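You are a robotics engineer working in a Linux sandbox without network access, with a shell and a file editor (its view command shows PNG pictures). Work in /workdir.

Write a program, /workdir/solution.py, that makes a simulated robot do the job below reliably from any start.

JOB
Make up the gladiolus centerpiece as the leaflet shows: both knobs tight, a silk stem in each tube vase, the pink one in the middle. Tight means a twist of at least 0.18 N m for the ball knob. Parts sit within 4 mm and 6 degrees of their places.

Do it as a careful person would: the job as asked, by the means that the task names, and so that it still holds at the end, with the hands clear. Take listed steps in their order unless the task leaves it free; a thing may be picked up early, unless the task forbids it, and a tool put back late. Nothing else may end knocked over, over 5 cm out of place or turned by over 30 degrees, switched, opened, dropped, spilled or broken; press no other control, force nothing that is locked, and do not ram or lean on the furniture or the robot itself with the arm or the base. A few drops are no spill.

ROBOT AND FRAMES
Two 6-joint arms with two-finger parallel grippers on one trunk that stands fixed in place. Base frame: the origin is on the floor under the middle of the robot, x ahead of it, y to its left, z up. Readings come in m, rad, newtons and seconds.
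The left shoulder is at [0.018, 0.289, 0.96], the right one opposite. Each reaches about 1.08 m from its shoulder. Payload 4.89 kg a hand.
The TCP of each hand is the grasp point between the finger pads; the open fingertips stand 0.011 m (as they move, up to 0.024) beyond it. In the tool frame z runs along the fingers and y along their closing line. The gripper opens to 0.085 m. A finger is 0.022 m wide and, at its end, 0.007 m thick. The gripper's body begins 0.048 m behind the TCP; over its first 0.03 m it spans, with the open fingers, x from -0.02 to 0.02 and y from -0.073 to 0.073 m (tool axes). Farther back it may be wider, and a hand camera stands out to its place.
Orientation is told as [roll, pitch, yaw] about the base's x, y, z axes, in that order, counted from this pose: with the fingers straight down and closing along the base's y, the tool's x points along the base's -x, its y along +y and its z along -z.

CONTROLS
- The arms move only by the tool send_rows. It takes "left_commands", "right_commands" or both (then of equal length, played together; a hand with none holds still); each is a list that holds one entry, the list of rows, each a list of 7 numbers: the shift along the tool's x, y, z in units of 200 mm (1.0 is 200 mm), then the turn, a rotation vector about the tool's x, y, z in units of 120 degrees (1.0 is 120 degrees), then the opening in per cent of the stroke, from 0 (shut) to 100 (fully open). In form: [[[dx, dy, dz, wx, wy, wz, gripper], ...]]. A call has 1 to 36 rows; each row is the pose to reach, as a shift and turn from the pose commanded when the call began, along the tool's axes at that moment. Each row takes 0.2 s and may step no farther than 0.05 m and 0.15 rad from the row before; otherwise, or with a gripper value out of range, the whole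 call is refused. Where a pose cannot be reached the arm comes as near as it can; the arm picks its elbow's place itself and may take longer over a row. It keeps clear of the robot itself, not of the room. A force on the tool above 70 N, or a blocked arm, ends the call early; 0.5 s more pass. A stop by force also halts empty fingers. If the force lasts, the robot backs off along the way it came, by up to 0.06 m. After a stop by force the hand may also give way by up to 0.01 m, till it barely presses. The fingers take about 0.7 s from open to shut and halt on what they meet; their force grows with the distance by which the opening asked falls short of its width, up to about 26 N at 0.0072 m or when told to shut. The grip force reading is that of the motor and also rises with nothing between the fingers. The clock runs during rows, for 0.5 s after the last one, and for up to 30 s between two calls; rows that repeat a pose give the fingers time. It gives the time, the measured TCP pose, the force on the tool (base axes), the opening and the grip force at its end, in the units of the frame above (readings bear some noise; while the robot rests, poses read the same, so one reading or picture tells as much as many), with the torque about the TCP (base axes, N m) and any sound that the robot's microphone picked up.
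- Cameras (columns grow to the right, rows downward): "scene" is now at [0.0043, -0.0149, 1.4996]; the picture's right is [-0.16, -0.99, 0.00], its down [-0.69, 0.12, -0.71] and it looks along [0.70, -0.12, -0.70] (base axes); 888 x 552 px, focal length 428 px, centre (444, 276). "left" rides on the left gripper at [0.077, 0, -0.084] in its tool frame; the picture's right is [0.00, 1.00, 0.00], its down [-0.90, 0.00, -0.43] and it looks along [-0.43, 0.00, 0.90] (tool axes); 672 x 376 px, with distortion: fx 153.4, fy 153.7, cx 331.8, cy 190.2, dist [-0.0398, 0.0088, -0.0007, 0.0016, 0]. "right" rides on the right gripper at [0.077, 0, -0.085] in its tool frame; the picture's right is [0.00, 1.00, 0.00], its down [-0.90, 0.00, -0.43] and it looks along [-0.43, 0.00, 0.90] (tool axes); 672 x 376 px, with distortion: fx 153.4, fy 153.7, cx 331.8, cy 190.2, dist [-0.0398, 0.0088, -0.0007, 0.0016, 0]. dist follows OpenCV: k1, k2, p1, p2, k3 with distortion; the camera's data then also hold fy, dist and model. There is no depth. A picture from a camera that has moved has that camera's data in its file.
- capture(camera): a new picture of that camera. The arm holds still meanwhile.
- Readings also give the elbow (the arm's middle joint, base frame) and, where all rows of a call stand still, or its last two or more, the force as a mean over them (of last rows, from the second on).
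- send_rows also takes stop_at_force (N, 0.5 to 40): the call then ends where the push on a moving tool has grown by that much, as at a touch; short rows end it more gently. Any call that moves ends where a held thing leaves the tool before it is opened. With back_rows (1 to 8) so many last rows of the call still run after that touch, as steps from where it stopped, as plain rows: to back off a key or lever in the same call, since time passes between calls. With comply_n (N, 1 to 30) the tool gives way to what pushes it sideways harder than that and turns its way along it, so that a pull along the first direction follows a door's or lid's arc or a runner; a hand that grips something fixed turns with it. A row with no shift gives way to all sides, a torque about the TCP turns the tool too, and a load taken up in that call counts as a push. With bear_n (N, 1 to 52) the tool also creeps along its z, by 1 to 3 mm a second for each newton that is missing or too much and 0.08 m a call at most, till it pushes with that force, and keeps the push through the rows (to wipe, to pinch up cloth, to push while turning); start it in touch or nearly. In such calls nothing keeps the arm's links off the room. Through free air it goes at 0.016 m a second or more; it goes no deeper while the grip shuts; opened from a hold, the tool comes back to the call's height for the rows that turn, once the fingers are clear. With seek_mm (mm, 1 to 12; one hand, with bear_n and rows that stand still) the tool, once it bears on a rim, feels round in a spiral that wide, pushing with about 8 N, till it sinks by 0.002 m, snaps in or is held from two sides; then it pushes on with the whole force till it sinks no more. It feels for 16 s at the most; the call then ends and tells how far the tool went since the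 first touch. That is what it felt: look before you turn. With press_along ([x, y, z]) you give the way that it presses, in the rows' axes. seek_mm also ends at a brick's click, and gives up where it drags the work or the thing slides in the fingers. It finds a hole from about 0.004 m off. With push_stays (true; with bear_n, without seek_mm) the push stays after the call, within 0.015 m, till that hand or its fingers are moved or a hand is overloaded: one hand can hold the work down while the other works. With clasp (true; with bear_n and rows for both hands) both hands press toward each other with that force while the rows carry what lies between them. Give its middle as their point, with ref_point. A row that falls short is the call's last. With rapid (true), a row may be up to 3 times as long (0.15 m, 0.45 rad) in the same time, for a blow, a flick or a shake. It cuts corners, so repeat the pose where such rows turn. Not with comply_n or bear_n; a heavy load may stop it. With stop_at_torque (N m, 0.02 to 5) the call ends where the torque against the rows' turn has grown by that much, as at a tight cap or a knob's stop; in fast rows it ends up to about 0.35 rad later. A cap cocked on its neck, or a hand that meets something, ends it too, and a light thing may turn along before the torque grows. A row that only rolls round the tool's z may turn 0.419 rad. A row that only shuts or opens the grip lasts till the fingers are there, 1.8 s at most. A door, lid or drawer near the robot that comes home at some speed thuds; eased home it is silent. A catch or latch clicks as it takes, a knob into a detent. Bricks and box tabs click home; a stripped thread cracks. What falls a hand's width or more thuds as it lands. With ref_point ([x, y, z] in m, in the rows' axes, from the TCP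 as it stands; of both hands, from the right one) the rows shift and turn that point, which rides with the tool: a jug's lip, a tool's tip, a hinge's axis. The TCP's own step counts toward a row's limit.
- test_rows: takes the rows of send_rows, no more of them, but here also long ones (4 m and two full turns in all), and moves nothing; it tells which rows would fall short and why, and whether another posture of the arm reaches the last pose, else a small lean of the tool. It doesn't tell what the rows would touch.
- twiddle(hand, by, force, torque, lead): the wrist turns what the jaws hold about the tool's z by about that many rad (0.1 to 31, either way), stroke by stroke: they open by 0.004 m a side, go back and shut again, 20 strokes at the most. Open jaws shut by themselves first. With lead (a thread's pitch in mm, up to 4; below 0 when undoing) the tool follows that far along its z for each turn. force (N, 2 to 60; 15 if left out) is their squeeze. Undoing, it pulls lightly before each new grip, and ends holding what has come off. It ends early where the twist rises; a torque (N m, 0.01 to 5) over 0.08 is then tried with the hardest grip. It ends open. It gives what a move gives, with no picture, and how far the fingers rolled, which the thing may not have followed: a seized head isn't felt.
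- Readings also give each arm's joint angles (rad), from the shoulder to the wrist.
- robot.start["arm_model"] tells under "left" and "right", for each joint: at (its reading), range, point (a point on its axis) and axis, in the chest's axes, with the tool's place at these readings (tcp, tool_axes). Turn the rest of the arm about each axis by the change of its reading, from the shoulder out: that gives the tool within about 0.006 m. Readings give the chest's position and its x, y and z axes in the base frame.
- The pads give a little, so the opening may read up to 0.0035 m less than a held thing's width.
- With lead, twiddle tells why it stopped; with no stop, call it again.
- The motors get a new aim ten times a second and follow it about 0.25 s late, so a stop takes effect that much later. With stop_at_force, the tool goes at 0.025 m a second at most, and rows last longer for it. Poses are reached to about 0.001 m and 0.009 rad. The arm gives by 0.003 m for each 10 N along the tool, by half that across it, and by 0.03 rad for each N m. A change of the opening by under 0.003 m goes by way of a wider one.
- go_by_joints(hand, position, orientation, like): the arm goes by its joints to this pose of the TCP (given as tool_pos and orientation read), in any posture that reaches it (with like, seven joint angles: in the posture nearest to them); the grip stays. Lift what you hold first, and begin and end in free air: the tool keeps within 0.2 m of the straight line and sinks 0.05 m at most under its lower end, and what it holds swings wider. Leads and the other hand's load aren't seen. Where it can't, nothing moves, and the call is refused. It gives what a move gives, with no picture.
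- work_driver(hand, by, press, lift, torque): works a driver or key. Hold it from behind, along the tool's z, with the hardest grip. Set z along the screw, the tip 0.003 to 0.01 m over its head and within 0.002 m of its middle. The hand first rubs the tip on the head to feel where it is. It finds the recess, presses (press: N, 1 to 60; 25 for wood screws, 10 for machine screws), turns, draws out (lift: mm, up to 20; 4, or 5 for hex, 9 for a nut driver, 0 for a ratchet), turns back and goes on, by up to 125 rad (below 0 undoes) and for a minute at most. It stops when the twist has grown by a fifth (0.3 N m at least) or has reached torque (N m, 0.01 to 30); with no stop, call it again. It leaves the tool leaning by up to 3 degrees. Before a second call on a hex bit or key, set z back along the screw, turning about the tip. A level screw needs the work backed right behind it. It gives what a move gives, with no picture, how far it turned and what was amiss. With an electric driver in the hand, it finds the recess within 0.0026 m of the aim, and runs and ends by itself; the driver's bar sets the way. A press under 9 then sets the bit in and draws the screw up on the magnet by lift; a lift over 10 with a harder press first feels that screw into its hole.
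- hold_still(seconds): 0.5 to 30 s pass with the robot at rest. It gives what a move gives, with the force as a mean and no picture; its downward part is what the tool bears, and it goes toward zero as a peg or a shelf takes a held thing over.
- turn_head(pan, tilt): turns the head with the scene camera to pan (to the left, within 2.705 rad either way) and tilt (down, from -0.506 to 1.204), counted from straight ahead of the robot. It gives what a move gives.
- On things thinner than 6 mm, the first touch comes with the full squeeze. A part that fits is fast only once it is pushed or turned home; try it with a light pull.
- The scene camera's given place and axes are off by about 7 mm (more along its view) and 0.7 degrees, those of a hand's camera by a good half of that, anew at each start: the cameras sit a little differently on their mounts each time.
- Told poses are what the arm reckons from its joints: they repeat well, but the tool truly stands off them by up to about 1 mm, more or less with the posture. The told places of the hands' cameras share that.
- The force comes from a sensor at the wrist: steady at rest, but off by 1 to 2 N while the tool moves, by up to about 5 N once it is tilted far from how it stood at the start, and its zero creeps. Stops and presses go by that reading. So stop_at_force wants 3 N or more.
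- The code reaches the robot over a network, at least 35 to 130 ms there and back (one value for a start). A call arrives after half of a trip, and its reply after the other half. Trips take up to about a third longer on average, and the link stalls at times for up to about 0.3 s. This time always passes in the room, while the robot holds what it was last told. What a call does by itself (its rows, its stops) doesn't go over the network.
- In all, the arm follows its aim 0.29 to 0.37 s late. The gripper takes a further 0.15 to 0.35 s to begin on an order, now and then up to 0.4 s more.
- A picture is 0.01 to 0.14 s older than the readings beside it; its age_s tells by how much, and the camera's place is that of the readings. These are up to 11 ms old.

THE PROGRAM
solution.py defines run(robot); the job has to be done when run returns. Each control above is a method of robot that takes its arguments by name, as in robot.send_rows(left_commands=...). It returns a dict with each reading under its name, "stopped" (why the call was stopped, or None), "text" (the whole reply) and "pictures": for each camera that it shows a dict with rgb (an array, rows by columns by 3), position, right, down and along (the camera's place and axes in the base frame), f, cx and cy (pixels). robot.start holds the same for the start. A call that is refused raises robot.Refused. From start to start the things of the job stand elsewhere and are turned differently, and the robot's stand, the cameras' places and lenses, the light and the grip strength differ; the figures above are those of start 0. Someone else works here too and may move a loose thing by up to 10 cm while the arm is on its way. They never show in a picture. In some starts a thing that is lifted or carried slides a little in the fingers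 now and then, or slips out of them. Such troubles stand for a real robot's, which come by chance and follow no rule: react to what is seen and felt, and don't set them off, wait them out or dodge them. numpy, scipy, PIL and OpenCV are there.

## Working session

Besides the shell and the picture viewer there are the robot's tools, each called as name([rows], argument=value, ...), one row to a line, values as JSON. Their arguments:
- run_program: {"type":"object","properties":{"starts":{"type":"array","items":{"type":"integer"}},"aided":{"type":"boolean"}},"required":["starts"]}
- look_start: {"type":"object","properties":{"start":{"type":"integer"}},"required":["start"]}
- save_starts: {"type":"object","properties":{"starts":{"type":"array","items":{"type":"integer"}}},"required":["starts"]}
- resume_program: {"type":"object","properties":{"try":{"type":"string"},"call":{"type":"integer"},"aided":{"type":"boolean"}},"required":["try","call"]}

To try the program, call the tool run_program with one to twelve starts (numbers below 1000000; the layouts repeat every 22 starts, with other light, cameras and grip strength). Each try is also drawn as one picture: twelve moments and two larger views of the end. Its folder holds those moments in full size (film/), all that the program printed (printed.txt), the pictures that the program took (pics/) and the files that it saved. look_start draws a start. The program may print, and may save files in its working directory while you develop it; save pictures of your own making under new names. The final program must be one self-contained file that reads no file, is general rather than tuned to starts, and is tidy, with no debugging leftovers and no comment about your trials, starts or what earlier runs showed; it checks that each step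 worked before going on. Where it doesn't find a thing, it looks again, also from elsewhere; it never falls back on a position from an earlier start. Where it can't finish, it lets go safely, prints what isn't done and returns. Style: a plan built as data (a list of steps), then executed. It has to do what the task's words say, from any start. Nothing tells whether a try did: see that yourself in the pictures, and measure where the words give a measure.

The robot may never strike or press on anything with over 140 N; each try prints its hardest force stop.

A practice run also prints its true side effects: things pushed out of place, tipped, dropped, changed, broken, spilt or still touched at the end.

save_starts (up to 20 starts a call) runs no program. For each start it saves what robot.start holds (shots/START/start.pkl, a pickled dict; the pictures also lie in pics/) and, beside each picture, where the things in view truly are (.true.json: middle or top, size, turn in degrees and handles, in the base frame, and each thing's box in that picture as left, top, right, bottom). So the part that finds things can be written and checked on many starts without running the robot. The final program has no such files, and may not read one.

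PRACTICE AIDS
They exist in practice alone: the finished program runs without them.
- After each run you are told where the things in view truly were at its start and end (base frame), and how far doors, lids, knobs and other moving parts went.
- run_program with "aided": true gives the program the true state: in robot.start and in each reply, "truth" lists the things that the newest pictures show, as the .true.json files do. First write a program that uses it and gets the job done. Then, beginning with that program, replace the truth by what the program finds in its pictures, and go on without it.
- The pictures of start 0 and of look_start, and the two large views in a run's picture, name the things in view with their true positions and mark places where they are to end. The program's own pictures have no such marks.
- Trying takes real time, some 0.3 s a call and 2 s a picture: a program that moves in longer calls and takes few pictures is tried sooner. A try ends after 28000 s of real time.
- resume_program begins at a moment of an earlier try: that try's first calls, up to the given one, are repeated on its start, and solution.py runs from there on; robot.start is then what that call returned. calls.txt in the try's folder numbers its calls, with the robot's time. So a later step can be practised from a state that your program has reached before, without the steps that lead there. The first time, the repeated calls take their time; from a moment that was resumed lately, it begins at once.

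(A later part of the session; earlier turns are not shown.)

View /workdir/v/a.png

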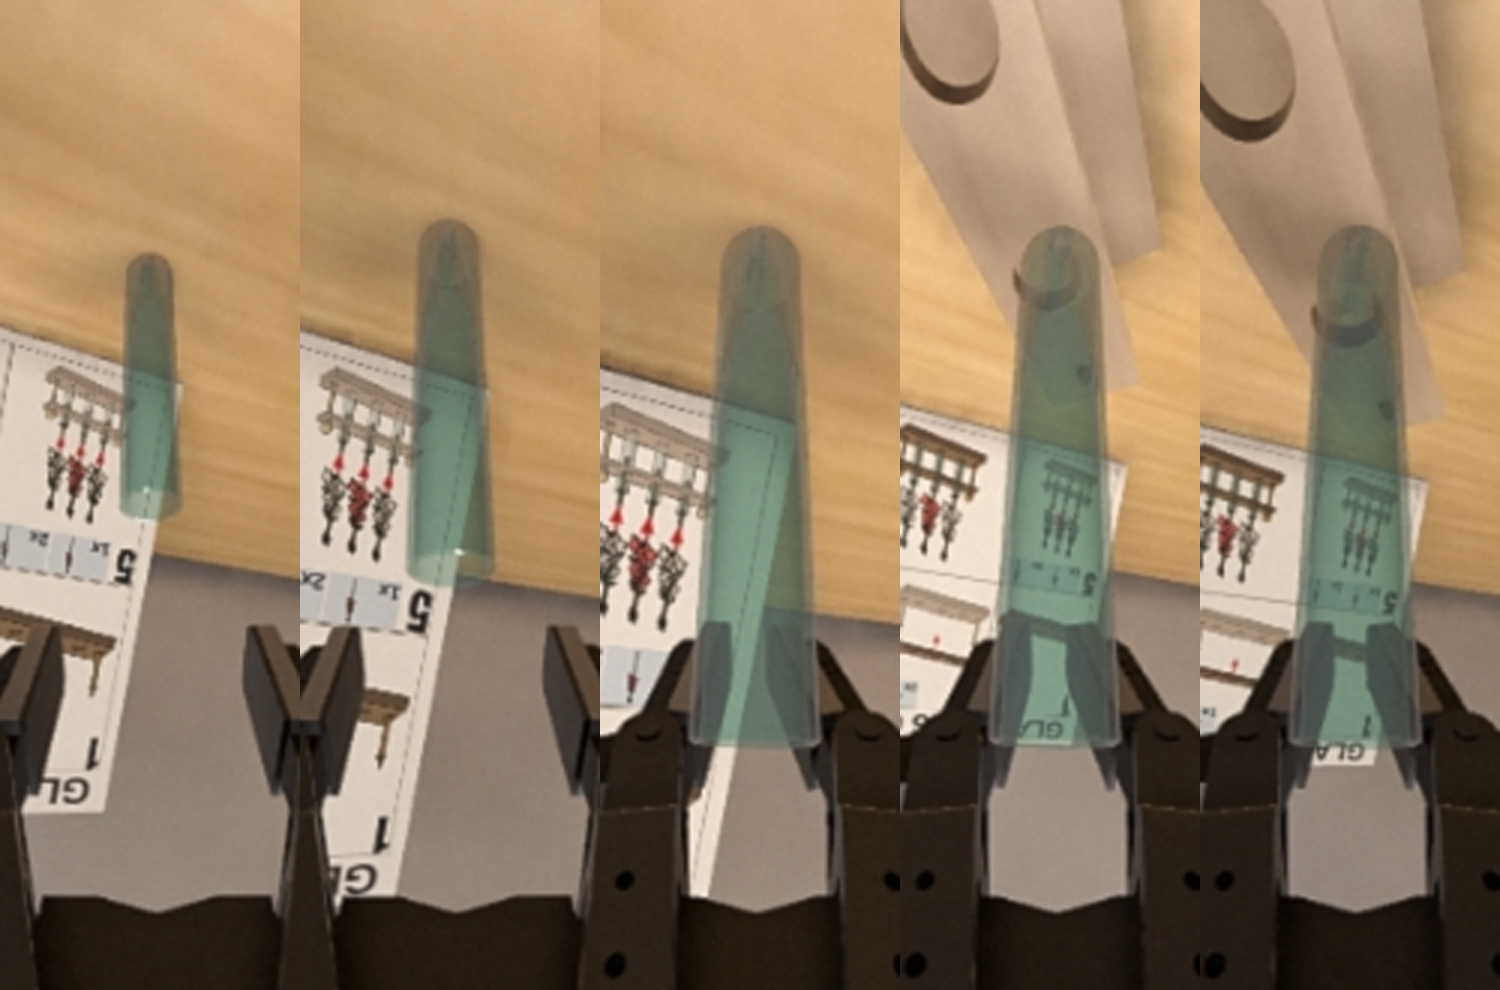

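```bash
cd /workdir && ls -la . src runs && cat mk.sh
```

```text
.:
total 96
drwxr-xr-x  8 agent agent  4096 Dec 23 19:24 .
drwxr-xr-x 22 root  root   4096 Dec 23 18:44 ..
-rw-r--r--  1 agent agent   852 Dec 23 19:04 dev.py
-rw-r--r--  1 agent agent  1514 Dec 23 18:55 devcam.py
-rw-r--r--  1 agent agent  1202 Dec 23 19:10 e1.py
-rw-r--r--  1 agent agent  1719 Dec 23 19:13 e2.py
-rw-r--r--  1 agent agent   418 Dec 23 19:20 e3.py
-rw-r--r--  1 agent agent  1736 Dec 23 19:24 e4.py
-rwxr-xr-x  1 agent agent    74 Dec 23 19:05 mk.sh
drwxr-xr-x  2 agent agent  4096 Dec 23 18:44 pics
drwxr-xr-x 14 agent agent  4096 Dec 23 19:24 runs
drwxr-xr-x 42 agent agent  4096 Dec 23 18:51 shots
-rw-r--r--  1 agent agent 22512 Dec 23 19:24 solution.py
drwxr-xr-x  2 agent agent  4096 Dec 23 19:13 src
drwxr-xr-x  3 agent agent  4096 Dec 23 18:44 start0
-rw-r--r--  1 agent agent  1353 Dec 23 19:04 t1.py
-rw-r--r--  1 agent agent   577 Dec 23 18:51 t_list.py
drwxr-xr-x  2 agent agent  4096 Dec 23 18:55 v

runs:
total 56
drwxr-xr-x 14 agent agent 4096 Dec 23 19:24 .
drwxr-xr-x  8 agent agent 4096 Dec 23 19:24 ..
drwxr-xr-x  3 agent agent 4096 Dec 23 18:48 002_start1
drwxr-xr-x  4 agent agent 4096 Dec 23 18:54 004_start1
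drwxr-xr-x  4 agent agent 4096 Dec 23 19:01 005_start1
drwxr-xr-x  4 agent agent 4096 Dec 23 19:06 006_start1
drwxr-xr-x  4 agent agent 4096 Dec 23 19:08 007_start1
drwxr-xr-x  4 agent agent 4096 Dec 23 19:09 008_start1
drwxr-xr-x  3 agent agent 4096 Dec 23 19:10 009_start1
drwxr-xr-x  4 agent agent 4096 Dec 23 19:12 010_start1
drwxr-xr-x  4 agent agent 4096 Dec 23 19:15 011_start1
drwxr-xr-x  4 agent agent 4096 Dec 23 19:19 012_start1
drwxr-xr-x  4 agent agent 4096 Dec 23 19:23 013_start1
drwxr-xr-x  4 agent agent 4096 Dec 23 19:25 014_start1

src:
total 48
drwxr-xr-x 2 agent agent 4096 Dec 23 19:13 .
drwxr-xr-x 8 agent agent 4096 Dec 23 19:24 ..
-rw-r--r-- 1 agent agent 2622 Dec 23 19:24 a_head.py
-rw-r--r-- 1 agent agent 2339 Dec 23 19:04 b_view.py
-rw-r--r-- 1 agent agent 8193 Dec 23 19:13 c_fit.py
-rw-r--r-- 1 agent agent  936 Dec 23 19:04 d_hand.py
-rw-r--r-- 1 agent agent 5089 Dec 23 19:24 e_arm.py
-rw-r--r-- 1 agent agent 1448 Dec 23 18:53 explib.py
-rw-r--r-- 1 agent agent 1597 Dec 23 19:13 z_exp.py
#!/bin/bash
cd /workdir; cat src/[a-e]_*.py src/z_exp.py $1 > solution.py
```

```bash
cd /workdir && cat src/a_head.py src/b_view.py src/c_fit.py
```

```text
"""Assembles the gladiolus centerpiece: rail, two knobs, three tube vases, three stems."""
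import itertools
from dataclasses import dataclass, field

import cv2
import numpy as np
from scipy import ndimage
from scipy.spatial.transform import Rotation

# The bench and the parts, in metres.
TABLE = 0.74
BOARD_LENGTH = 0.27
BASE_WIDTH, BASE_TOP, SOCKET_DEPTH = 0.085, 0.026, 0.012
RAIL_WIDTH, RAIL_THICKNESS = 0.046, 0.012
HOLDER_LENGTH, HOLDER_WIDTH, HOLDER_TOP, HOLDER_FLOOR, HOLDER_PITCH = 0.19, 0.06, 0.026, 0.006, 0.06
HOLES, HOLE_RADIUS = (-0.07, 0.0, 0.07), 0.013
POSTS, POST_RADIUS, COLLAR_RADIUS, STUD_RADIUS = (-0.118, 0.118), 0.005, 0.008, 0.003
COLLAR_TOP, STUD_TOP = 0.108, 0.128
RAIL_TOP = COLLAR_TOP + RAIL_THICKNESS
KNOB_RADIUS, KNOB_CENTRE = 0.013, 0.020
TUBE_RADIUS, TUBE_LENGTH = 0.0125, 0.145
STEM_RADIUS, STEM_LENGTH, STALK_LENGTH, BLOOM_RADIUS, STEM_REST = 0.004, 0.358, 0.18, 0.034, 0.036

X, Y, Z = np.eye(3)
TOOL_DOWN = np.diag([-1.0, 1.0, -1.0])


class Failed(Exception):
    """A step did not work out."""


# ---------------------------------------------------------------- poses (4 x 4 matrices)

def pose(position=(0, 0, 0), axes=np.eye(3)):
    matrix = np.eye(4)
    matrix[:3, :3], matrix[:3, 3] = axes, position
    return matrix


def turn(vector):
    return Rotation.from_rotvec(np.asarray(vector, float)).as_matrix()


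def turn_vector(axes):
    return Rotation.from_matrix(axes[:3, :3]).as_rotvec()


def flat(x, y, yaw=0.0, z=TABLE):
    return pose((x, y, z), turn(Z * yaw))


def nudge(six):
    """The pose for a shift and a rotation vector."""
    return pose(six[:3], turn(six[3:]))


def shifted(frame, shift):
    return pose(frame[:3, 3] + shift, frame[:3, :3])


def inverse(frame):
    return pose(-frame[:3, :3].T @ frame[:3, 3], frame[:3, :3].T)


def tidy(frame):
    """The pose freed of rounding errors."""
    return pose(frame[:3, 3], Rotation.from_matrix(frame[:3, :3]).as_matrix())


def apply(frame, points):
    return np.asarray(points, float) @ frame[:3, :3].T + frame[:3, 3]


def yaw_of(frame):
    return np.arctan2(frame[1, 0], frame[0, 0])


def heading(angle):
    return np.array([np.cos(angle), np.sin(angle), 0.0])


def wrap(angle):
    return (angle + np.pi) % (2 * np.pi) - np.pi


def norm(vectors):
    return np.linalg.norm(vectors, axis=-1)


def unit(vectors):
    return vectors / np.maximum(norm(vectors), 1e-12)[..., None]


def along(origin, axis):
    """A pose at origin whose z is the given axis, turned as little as can be."""
    side = np.cross(Z, axis)
    return pose(origin, turn(unit(side) * np.arctan2(norm(side), axis[2])))


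# ---------------------------------------------------------------- pictures

class View:
    """A picture with its camera. All views of one camera share `mount`, the error of its told place."""

    def __init__(self, picture, mount):
        self.rgb = cv2.GaussianBlur(picture['rgb'].astype(np.float32), (0, 0), 0.6)
        axes = np.array([picture['right'], picture['down'], picture['along']], float).T
        self.told = pose(picture['position'], Rotation.from_matrix(axes).as_matrix())
        self.focal = np.array([picture['f'], picture.get('fy', picture['f'])])
        self.centre = np.array([picture['cx'], picture['cy']])
        self.lens = np.array(picture.get('dist', np.zeros(5)), float)
        self.mount = mount
        self.free = np.ones(self.rgb.shape[:2], np.float32)
        self.tool = None

    @property
    def frame(self):
        return self.told @ nudge(self.mount)

    @property
    def eye(self):
        return self.frame[:3, 3]

    def project(self, points):
        local = apply(inverse(self.frame), points)
        x, y = np.moveaxis(local[..., :2] / np.maximum(local[..., 2:], 1e-3), -1, 0)
        k1, k2, p1, p2, k3 = self.lens
        r = x * x + y * y
        gain = 1 + r * (k1 + r * (k2 + r * k3))
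        bent = np.stack([x * gain + 2 * p1 * x * y + p2 * (r + 2 * x * x),
                         y * gain + 2 * p2 * x * y + p1 * (r + 2 * y * y)], -1)
        return np.clip(bent * self.focal + self.centre, -3000, 3000)

    def sample(self, pixels, image=None):
        """The image's values at an array of pixels of any shape."""
        image = self.rgb if image is None else image
        spots = np.asarray(pixels, np.float32).reshape(-1, 2)
        padded = np.pad(spots, ((0, -len(spots) % 1024), (0, 0))).reshape(-1, 1024, 2)
        values = cv2.remap(image, padded, None, cv2.INTER_LINEAR).reshape((-1,) + image.shape[2:])
        return values[:len(spots)].reshape(np.shape(pixels)[:-1] + image.shape[2:])

    def shows(self, pixels):
        return self.sample(pixels, self.free) > 0.99

    def hide(self, points, margin=2):
        """Marks the hull of these points as hidden."""
        hull = cv2.convexHull(np.round(self.project(points)).astype(np.int32))
        cv2.fillConvexPoly(self.free, hull, 0)
        cv2.polylines(self.free, [hull], True, 0, 2 * margin + 1)


# ---------------------------------------------------------------- outlines of the parts
# An outline lists edge points in the part's frame: point (3), tangent (3), outward direction (3), kind.

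RIM, WOOD, BRASS, GREEN = range(4)


def edges(points, tangent, outward, kind):
    return np.column_stack(np.broadcast_arrays(points, tangent, outward) + (np.full(len(points), kind),))


def ring(x, z, radius, count, kind=RIM):
    spokes = np.array([heading(a) for a in np.arange(count) * 2 * np.pi / count])
    return edges((x, 0, z) + radius * spokes, np.cross(Z, spokes), spokes, kind)


def board(length, width, top):
    lengthwise = np.linspace(-0.48, 0.48, 40)[:, None] * length * X
    crosswise = np.linspace(-0.42, 0.42, 10)[:, None] * width * Y
    return np.vstack([edges(lengthwise + (0, s * width / 2, top), X, s * Y, WOOD) for s in (-1, 1)]
                     + [edges(crosswise + (s * length / 2, 0, top), Y, s * X, WOOD) for s in (-1, 1)])


def cylinder(eye, x, low, high, radius, count, kind):
    """The two sides of a cylinder along z as they show from eye."""
    toward = (eye - (x, 0, 0)) * (1, 1, 0)
    if norm(toward) < 1.3 * radius:
        return np.zeros((0, 10))
    axis = (x, 0, 0) + np.linspace(low, high, count)[:, None] * Z
    spread = np.arccos(radius / norm(toward))
    spokes = [heading(np.arctan2(toward[1], toward[0]) + s * spread) for s in (-1, 1)]
    return np.vstack([edges(axis + radius * spoke, Z, spoke, kind) for spoke in spokes])


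def passes_near(eye, points, x, radius, low, high):
    """Which lines of sight to the points cross an upright cylinder."""
    heights = np.linspace(low, high, 24)[:, None]
    sight = points - eye
    share = (heights - eye[2]) / np.where(abs(sight[:, 2]) < 1e-6, 1e-6, sight[:, 2])
    crossing = eye[:2] + share[..., None] * sight[:, :2]
    return ((norm(crossing - (x, 0)) < radius) & (share > 0) & (share < 1)).any(0)


def base_outline(eye):
    top = np.vstack([board(BOARD_LENGTH, BASE_WIDTH, BASE_TOP)] + [ring(x, BASE_TOP, HOLE_RADIUS, 28) for x in HOLES])
    hidden = np.any([passes_near(eye, top[:, :3], x, 0.011, BASE_TOP, STUD_TOP) for x in POSTS], 0)
    posts = [cylinder(eye, x, BASE_TOP + 0.012, COLLAR_TOP - 0.014, POST_RADIUS, 12, BRASS) for x in POSTS]
    return np.vstack([top[~hidden]] + posts)


def rail_outline(eye):
    return np.vstack([board(BOARD_LENGTH, RAIL_WIDTH, RAIL_THICKNESS)]
                     + [ring(x, RAIL_THICKNESS, HOLE_RADIUS, 28) for x in HOLES]
                     + [ring(x, RAIL_THICKNESS, 0.0034, 12) for x in POSTS])


def knob_outline(eye):
    centre = KNOB_CENTRE * Z
    share = KNOB_RADIUS / norm(eye - centre)
    facing = along(centre, unit(eye - centre))
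    circle = ring(0, KNOB_RADIUS * share, KNOB_RADIUS * np.sqrt(1 - share ** 2), 36, BRASS)
    ball = edges(apply(facing, circle[:, :3]), circle[:, 3:6] @ facing[:3, :3].T, circle[:, 6:9] @ facing[:3, :3].T, BRASS)
    return ball[~passes_near(eye, eye + 2 * (ball[:, :3] - eye), 0, 0.009, 0, 0.01)]


def tube_outline(eye):
    return cylinder(eye, 0, 0.008, TUBE_LENGTH - 0.004, TUBE_RADIUS, 36, GREEN)


# ---------------------------------------------------------------- fitting outlines to pictures

ON_TABLE, FREE = (0, 1, 5), (0, 1, 2, 3, 4, 5)


def edge_strength(colours, kinds):
    """How much each step of the inside-to-outside colour profiles looks like its kind of edge."""
    red, green, blue = np.moveaxis(colours + 4, -1, 0)
    light = (red + green + blue) / 3
    level = light.max(axis=1, keepdims=True)
    brighter = np.gradient(light, axis=1) / level
    yellower = np.gradient((red - blue) / (red + blue), axis=1)
    redder = np.gradient((red - green) / (red + green), axis=1)
    change = np.sqrt((np.gradient(colours, axis=1) ** 2).mean(-1)) / level
    strengths = [brighter, np.hypot(change, 1.5 * yellower), np.hypot(change, yellower), 3 * redder]
    return np.choose(kinds[:, None].astype(int), strengths)


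class Match:
    """The edges of one picture that lie within `reach` pixels of a part's outline."""

    def __init__(self, view, frame, outline, reach):
        model = outline(apply(inverse(frame), view.eye))
        points = model[:, :3]
        pixels, ahead, out = view.project(apply(frame, [points, points + 1e-4 * model[:, 3:6], points + 1e-4 * model[:, 6:9]]))
        normals = unit((ahead - pixels)[:, ::-1] * (1, -1))
        normals *= np.sign(((out - pixels) * normals).sum(1))[:, None]
        steps = np.arange(-reach - 1, reach + 1.01, 0.5)
        lines = pixels[:, None] + steps[:, None] * normals[:, None]
        shown = view.shows(lines).all(1) if len(points) else np.zeros(0, bool)
        self.view, self.looked_for = view, int(shown.sum())
        if not self.looked_for:
            self.points, self.normals, self.pixels, self.weights = points[:0], normals[:0], pixels[:0], np.zeros(0)
            return
        strength = edge_strength(view.sample(lines[shown]), model[shown, 9])
        inner = strength[:, 1:-1]
        peaks = (inner > strength[:, :-2]) & (inner >= strength[:, 2:])
        liking = np.sqrt(np.maximum(inner, 0)) * np.exp(-0.5 * (steps[1:-1] / reach) ** 2)
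        best = np.argmax(liking * peaks, 1)
        rows = np.arange(len(best))
        before, peak, after = (strength[rows, best + k] for k in range(3))
        offsets = steps[best + 1] + 0.25 * (before - after) / np.minimum(before - 2 * peak + after, -1e-9)
        found = peaks[rows, best] & (peak > 0.012)
        self.points, self.normals = points[shown][found], normals[shown][found]
        self.pixels = pixels[shown][found] + offsets[found, None] * self.normals
        self.weights = np.minimum(peak[found] / 0.04, 1.0)

    def misses(self, frame):
        return ((self.view.project(apply(frame, self.points)) - self.pixels) * self.normals).sum(1)


@dataclass
class Fit:
    """A part's pose as fitted to some pictures. `freedom` maps pose coordinates to how far they may be off."""
    frame: np.ndarray
    outline: object
    views: list
    freedom: dict
    matches: list = field(default_factory=list)

    def misses(self, frame=None):
        return np.concatenate([m.misses(self.frame if frame is None else frame) for m in self.matches])

    @property
    def support(self):
        """How many edge points agree with the pose."""
        return int((abs(self.misses()) < 0.8).sum())

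    @property
    def agreement(self):
        return self.support / max(sum(m.looked_for for m in self.matches), 1)


def adjust(fits, reaches, mounts=()):
    """Moves the fits' poses, and the given (mount, spread) pairs, till the outlines lie on the edges."""
    spreads = np.array([s for f in fits for s in f.freedom.values()] + [s for _, six in mounts for s in six])
    starts = [f.frame for f in fits]
    values = np.concatenate([np.zeros(len(spreads) - 6 * len(mounts))] + [mount for mount, _ in mounts])

    def place(vector):
        rest = iter(vector)
        for fit, start in zip(fits, starts):
            six = np.zeros(6)
            six[list(fit.freedom)] = [next(rest) for _ in fit.freedom]
            fit.frame = start @ nudge(six)
        for mount, _ in mounts:
            mount[:] = [next(rest) for _ in mount]

    def misses(vector):
        place(vector)
        return np.concatenate([f.misses() for f in fits])

    for reach in reaches:
        for fit in fits:
            fit.matches = [Match(view, fit.frame, fit.outline, reach) for view in fit.views]
        trust = np.concatenate([m.weights for f in fits for m in f.matches])
        here = misses(values)
        slopes = np.column_stack([(misses(values + 1e-5 * step) - here) / 1e-5 for step in np.eye(len(values))])
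        change = np.zeros(len(values))
        for scale in np.geomspace(reach, max(0.35, 0.15 * reach), 6):
            weighted = slopes.T * trust / (1 + ((here + slopes @ change) / scale) ** 2) ** 2
            change = -np.linalg.solve(weighted @ slopes + np.diag(spreads ** -2.0), weighted @ here + values / spreads ** 2)
        values = values + change
        place(values)
    return fits[0]


LOOSE = {0: 0.02, 1: 0.02, 5: 0.2}
HAND_MOUNT = (0.004,) * 3 + (0.007,) * 3
HEAD_MOUNT = (0.007,) * 3 + (0.012,) * 3
```

```bash
cd /workdir && cat src/d_hand.py src/e_arm.py src/z_exp.py e4.py dev.py devcam.py
```

```text
# ---------------------------------------------------------------- the hand's shape (tool frame)

def fingertip(width):
    """How far the fingertips stand beyond the TCP at this opening."""
    return 0.024 - 0.94 * (0.0568 - np.sqrt(0.057 ** 2 - (width / 2 - 0.005) ** 2))


def corners(xs, ys, zs):
    return np.array(list(itertools.product(xs, ys, zs)))


def hand_hulls(width):
    """Convex pieces that cover what the hand's own camera sees of it."""
    half, tip = width / 2, fingertip(width)
    hulls = [corners((-0.02, 0.02), (-0.04, 0.04), (-0.048, -0.07))]
    for side in (-1, 1):
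        joint = corners((-0.018, 0.018), side * (half + np.array([-0.001, 0.03])), (tip - 0.04, tip - 0.056))
        hulls.append(corners((-0.011, 0.011), side * (half + np.array([0, 0.012])), (tip, tip - 0.045)))
        hulls.append(np.vstack([joint, corners((-0.02, 0.02), (side * 0.006, side * 0.073), (-0.075,))]))
    return hulls


# ---------------------------------------------------------------- arms

UPPER_ARM, FOREARM, WRIST_OFFSET, WRIST_LINK, TOOL_LENGTH = 0.425, 0.392, 0.134, 0.1, 0.242
STROKE = 0.085


def tool_axes(yaw=0.0, pitch=0.0, roll=0.0):
    """Fingers down and turned by yaw; then swung away from the camera's side by pitch and sideways by roll."""
    return Rotation.from_euler('ZYX', [yaw, -pitch, roll]).as_matrix() @ TOOL_DOWN


def blend(start, end, count):
    """Evenly spaced poses on the shortest way from start (left out) to end."""
    shares = np.arange(1, count + 1)[:, None] / count
    frames = np.tile(start, (count, 1, 1))
    frames[:, :3, 3] += shares * (end - start)[:3, 3]
    frames[:, :3, :3] = start[:3, :3] @ turn(shares * turn_vector(inverse(start) @ end))
    return frames


def trace(waypoints, pace=0.04, swing=0.13):
    """The poses, one to a row, that lead from the first waypoint through the others."""
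    legs = []
    for start, end in zip(waypoints, waypoints[1:]):
        size = max(norm((end - start)[:3, 3]) / pace, norm(turn_vector(inverse(start) @ end)) / swing)
        legs.append(blend(start, end, int(size) + 1))
    return np.concatenate(legs)


class Arm:
    """One arm with its hand and its camera."""

    def __init__(self, rig, side):
        self.rig, self.side = rig, side
        self.inward = 1 if side == 'right' else -1
        start = rig.robot.start
        self.root = np.add(start['arm_model'][side]['point'][0], start['chest position'])
        self.mount = np.zeros(6)
        self.camera = inverse(self.frame) @ View(start['pictures'][side], self.mount).told
        self.opening = STROKE
        self.aim = self.frame

    def read(self, name):
        return self.rig.readings[f'{self.side}_{name}']

    @property
    def frame(self):
        return pose(self.read('tool_pos'), Rotation.from_euler('xyz', self.read('orientation')).as_matrix() @ TOOL_DOWN)

    @property
    def width(self):
        return self.read('grip_width')

    @property
    def force(self):
        return np.array(self.read('force'))

    def posture(self, frames):
        """For tool poses: how far they are inside the arm's range (m), the last joint, and elbow and wrist points."""
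        tool_x, tool_z = frames[..., :3, 0], frames[..., :3, 2]
        wrist = frames[..., :3, 3] - TOOL_LENGTH * tool_z - self.root
        aside = np.arcsin(WRIST_OFFSET / np.maximum(norm(wrist[..., :2]), WRIST_OFFSET))
        azimuth = np.arctan2(wrist[..., 1], wrist[..., 0]) - self.inward * aside
        forward = np.stack([np.cos(azimuth), np.sin(azimuth), 0 * azimuth], -1)
        leftward = np.cross(Z, forward)
        link = np.cross(tool_z, leftward)
        squareness, link = norm(link), unit(link)
        knuckle = wrist - WRIST_LINK * link
        ahead, above = (knuckle * forward).sum(-1), knuckle[..., 2]
        span = np.hypot(ahead, above)
        lift = np.arccos(np.clip((span ** 2 + UPPER_ARM ** 2 - FOREARM ** 2) / (2 * span * UPPER_ARM), -1, 1))
        lift = (lift + np.arctan2(above, ahead))[..., None]
        elbow = UPPER_ARM * (np.cos(lift) * forward + np.sin(lift) * Z)
        roll = np.arctan2((np.cross(tool_x, link) * tool_z).sum(-1), -(tool_x * link).sum(-1))
        slack = np.minimum.reduce([UPPER_ARM + FOREARM - 0.008 - span, span - 0.25, 0.2 * (2.95 - abs(roll)),
                                   0.2 * (squareness - 0.35), 0.2 * ((link * forward).sum(-1) + 0.2)])
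        forearm_end = knuckle - self.inward * WRIST_OFFSET * leftward
        return slack, roll, np.stack([elbow, forearm_end, knuckle, wrist], -2) + self.root

    def send(self, frames, opening=None, **options):
        """Plays the poses as rows. Tells whether a force or torque stopped them."""
        self.opening = self.opening if opening is None else opening
        grip = float(np.clip(100 * self.opening / STROKE, 0, 100))
        for first in range(0, len(frames), 36):
            steps = inverse(self.aim) @ np.array(frames[first:first + 36])
            turns = Rotation.from_matrix(steps[:, :3, :3]).as_rotvec()
            rows = np.column_stack([steps[:, :3, 3] / 0.2, turns / np.radians(120), np.full(len(steps), grip)])
            reply = self.rig.call('send_rows', **{f'{self.side}_commands': [rows.tolist()]}, **options)
            self.aim = tidy(frames[first + len(steps) - 1])
            if reply['stopped'] or 'out of reach' in reply['text'] or 'bear_n' in options:
                self.aim = self.frame
                return True
        return False

    def move(self, *waypoints, pace=0.04, swing=0.13, rest=1, **options):
        frames = list(trace([self.aim, *waypoints], pace, swing))
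        return self.send(frames + frames[-1:] * rest, **options)

    def grip(self, opening):
        self.send([self.aim] * 2, opening)

    def look(self):
        view = View(self.rig.robot.capture(camera=self.side)['pictures'][self.side], self.mount)
        view.tool = view.told @ inverse(self.camera)
        for hull in hand_hulls(self.width):
            view.hide(apply(view.tool, hull), 4)
        return view


import pickle
class Rig:
    def __init__(s,robot):
        s.robot=robot; s.readings=dict(robot.start); s.verbose=True
        for side in ('left','right'):
            if side not in robot.start['pictures']: robot.start['pictures'][side]=robot.capture(camera=side)['pictures'][side]
        s.L=Arm(s,'left'); s.R=Arm(s,'right')
    def call(s,name,**kw):
        o=getattr(s.robot,name)(**kw); s.readings.update(o)
        extra={k:v for k,v in o.items() if not any(k.startswith(p) for p in ('left_','right_','chest','head','text','pictures','time','truth','left joints','right joints','stopped in')) and v is not None}
        side=kw.get('hand') or ('left' if 'left_commands' in kw else 'right')
        if s.verbose or extra: print(o['time'],name,side[0],o[side+'_tool_pos'],o[side+'_orientation'],'F',o[side+'_force'],'T',o[side+'_wrist_torque'],'w',o[side+'_grip_width'],str(extra)[:230] if extra else '')
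        return o
def show(n,f): print('   ',n,np.round(f.frame[:3,3]*1000,2),np.round(Rotation.from_matrix(f.frame[:3,:3]).as_euler('xyz',degrees=True),2),f.support,round(f.agreement,2))
def servo(A,goal,n=3):
    for k in range(n):
        A.move(goal,pace=0.01,rest=2)
        d=inverse(goal)@A.frame
        if norm(d[:3,3])<0.0003 and norm(turn_vector(d))<0.002: break
def settle(A,goal,n=4):
    for k in range(n):
        A.move(goal,pace=0.01,rest=2)
        d=inverse(goal)@A.frame
        if norm(d[:3,3])<0.0005: break
        A.aim=blend(A.aim,A.frame,3)[1]
    return np.round(np.r_[d[:3,3],turn_vector(d)]*1000,1)
MOUNT1=[0.00007,0.00136,0.0006,-0.00375,-0.0037,0.0051]
def run(robot):
    g=Rig(robot); L,R=g.L,g.R; g.verbose=False; R.opening=0.045; R.mount[:]=MOUNT1
    R.move(pose((.76,-.17,0.96),tool_axes(0.77)))
    rf=flat(.7607,-.1735,np.radians(44),TABLE+COLLAR_TOP)
    r=adjust([Fit(rf,rail_outline,[R.look()],LOOSE)],(5,4,3,2,1.5)); show('rail',r); B=shifted(r.frame,-COLLAR_TOP*Z)
    for K,hole,y0,pitch in (((.975,.004),0.07,0.4,0.7),((.674,.214),-0.07,0.8,0.0)):
        g.verbose=False
        ax=tool_axes(y0,pitch)
        def grasp(tf): return pose(tf[:3,3]+(TUBE_LENGTH-0.012)*Z-0.005*ax[:,2],ax)
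        tf=flat(*K); G=grasp(tf)
        R.move(shifted(G,0.09*Z-0.04*heading(y0)),opening=0.05); V=[R.look()]
        R.move(shifted(G,0.045*Z)); V.append(R.look())
        k=adjust([Fit(tf,tube_outline,V,{0:.01,1:.01})],(5,4,3,2,1.5)); show('tube',k)
        for v in V: show(' single',adjust([Fit(tf,tube_outline,[v],{0:.01,1:.01})],(5,4,3,2,1.5)))
        G=grasp(k.frame); print(settle(R,G)); R.grip(0); print(R.width,R.force)
        held=inverse(R.frame)@k.frame; R.look()
        R.move(shifted(G,0.06*Z),shifted(G,0.16*Z-0.06*heading(y0)),pace=0.03)
        tgt=pose(apply(B,(hole,0,RAIL_TOP+0.003)))
        R.move(shifted(tgt@inverse(held),0.02*Z)); 
        v=R.look(); h=adjust([Fit(v.tool@held,tube_outline,[v],{0:.003,1:.003,3:.03,4:.03})],(4,3,2,1.5)); show('held',h); print((v.tool@held)[:3,3])
        print(settle(R,tgt@inverse(held)))
        g.verbose=True
        R.move(shifted(R.aim,-0.118*Z),pace=0.004,stop_at_force=5)
        print('tube at',apply(inverse(B)@R.frame@held,(0,0,0)))
        R.look()
        if (inverse(B)@R.frame@held)[2,3]>0.03: break
        R.grip(0.04); R.move(shifted(R.aim,0.06*Z)); R.look()
        R.move(shifted(R.aim,0.05*Z-0.05*X))
import glob,pickle,json
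for f in sorted(glob.glob('/workdir/src/[a-y]_*.py')): exec(compile(open(f).read(),f,'exec'))
def toolpose(pic):
    v=View(pic,np.zeros(6)); return v
def draw(view,fits=(),k=3,crop=None):
    im=cv2.resize(np.clip(view.rgb*(0.6+0.4*view.free[...,None]),0,255).astype(np.uint8)[:,:,::-1],None,fx=k,fy=k,interpolation=cv2.INTER_CUBIC)
    for f in fits:
        for m in f.matches:
            if m.view is view:
                e=m.misses(f.frame)
                for p,q,d in zip(m.pixels,view.project(apply(f.frame,m.points)),e):
                    cv2.circle(im,tuple(np.round((q+.5)*k-.5).astype(int)),1,(255,0,0),-1)
                    cv2.circle(im,tuple(np.round((p+.5)*k-.5).astype(int)),1,(0,255,0) if abs(d)<.8 else (0,0,255),-1)
    if crop is not None: im=im[crop[1]*k:crop[3]*k,crop[0]*k:crop[2]*k]
    return im
import numpy as np, cv2, pickle
class Cam:
    def __init__(s,p):
        s.rgb=p['rgb']; s.o=np.array(p['position'],float); s.R=np.array([p['right'],p['down'],p['along']],float).T
        s.f=np.array([p['f'],p.get('fy',p['f'])]); s.c=np.array([p['cx'],p['cy']]); s.d=np.array(p.get('dist',np.zeros(5)))
    def proj(s,P):
        q=(np.asarray(P)-s.o)@s.R; x=q[...,0]/q[...,2]; y=q[...,1]/q[...,2]; r=x*x+y*y
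        k1,k2,p1,p2,k3=s.d; m=1+r*(k1+r*(k2+r*k3))
        return np.stack([x*m+2*p1*x*y+p2*(r+2*x*x),y*m+p1*(r+2*y*y)+2*p2*x*y],-1)*s.f+s.c
    def plane(s,o,u,v,ru,rv,res):
        a=np.arange(ru[0],ru[1],res); b=np.arange(rv[0],rv[1],res)
        P=np.array(o)+a[None,:,None]*np.array(u)+b[:,None,None]*np.array(v)
        uv=s.proj(P).astype(np.float32)
        im=cv2.remap(s.rgb,uv[...,0],uv[...,1],cv2.INTER_CUBIC)[:,:,::-1].copy()
        return im
def grid(im,ru,rv,res,st=0.01):
    for a in np.arange(np.ceil(ru[0]/st),ru[1]/st):
        x=int(round((a*st-ru[0])/res)); cv2.line(im,(x,0),(x,12 if a%5 else im.shape[0]),(255,0,0),1)
        if a%2==0: cv2.putText(im,str(int(round(a*st*1000))),(x-10,24),0,0.35,(0,0,255),1)
    for b in np.arange(np.ceil(rv[0]/st),rv[1]/st):
        y=int(round((b*st-rv[0])/res)); cv2.line(im,(0,y),(12 if b%5 else im.shape[1],y),(255,0,0),1)
        cv2.putText(im,str(int(round(b*st*1000))),(14,y+4),0,0.35,(0,0,255),1)
    return im
def load(run):
    return [Cam(list(s['pictures'].values())[0]) for s in pickle.load(open(f'runs/{run}/shots.pkl','rb'))]
```

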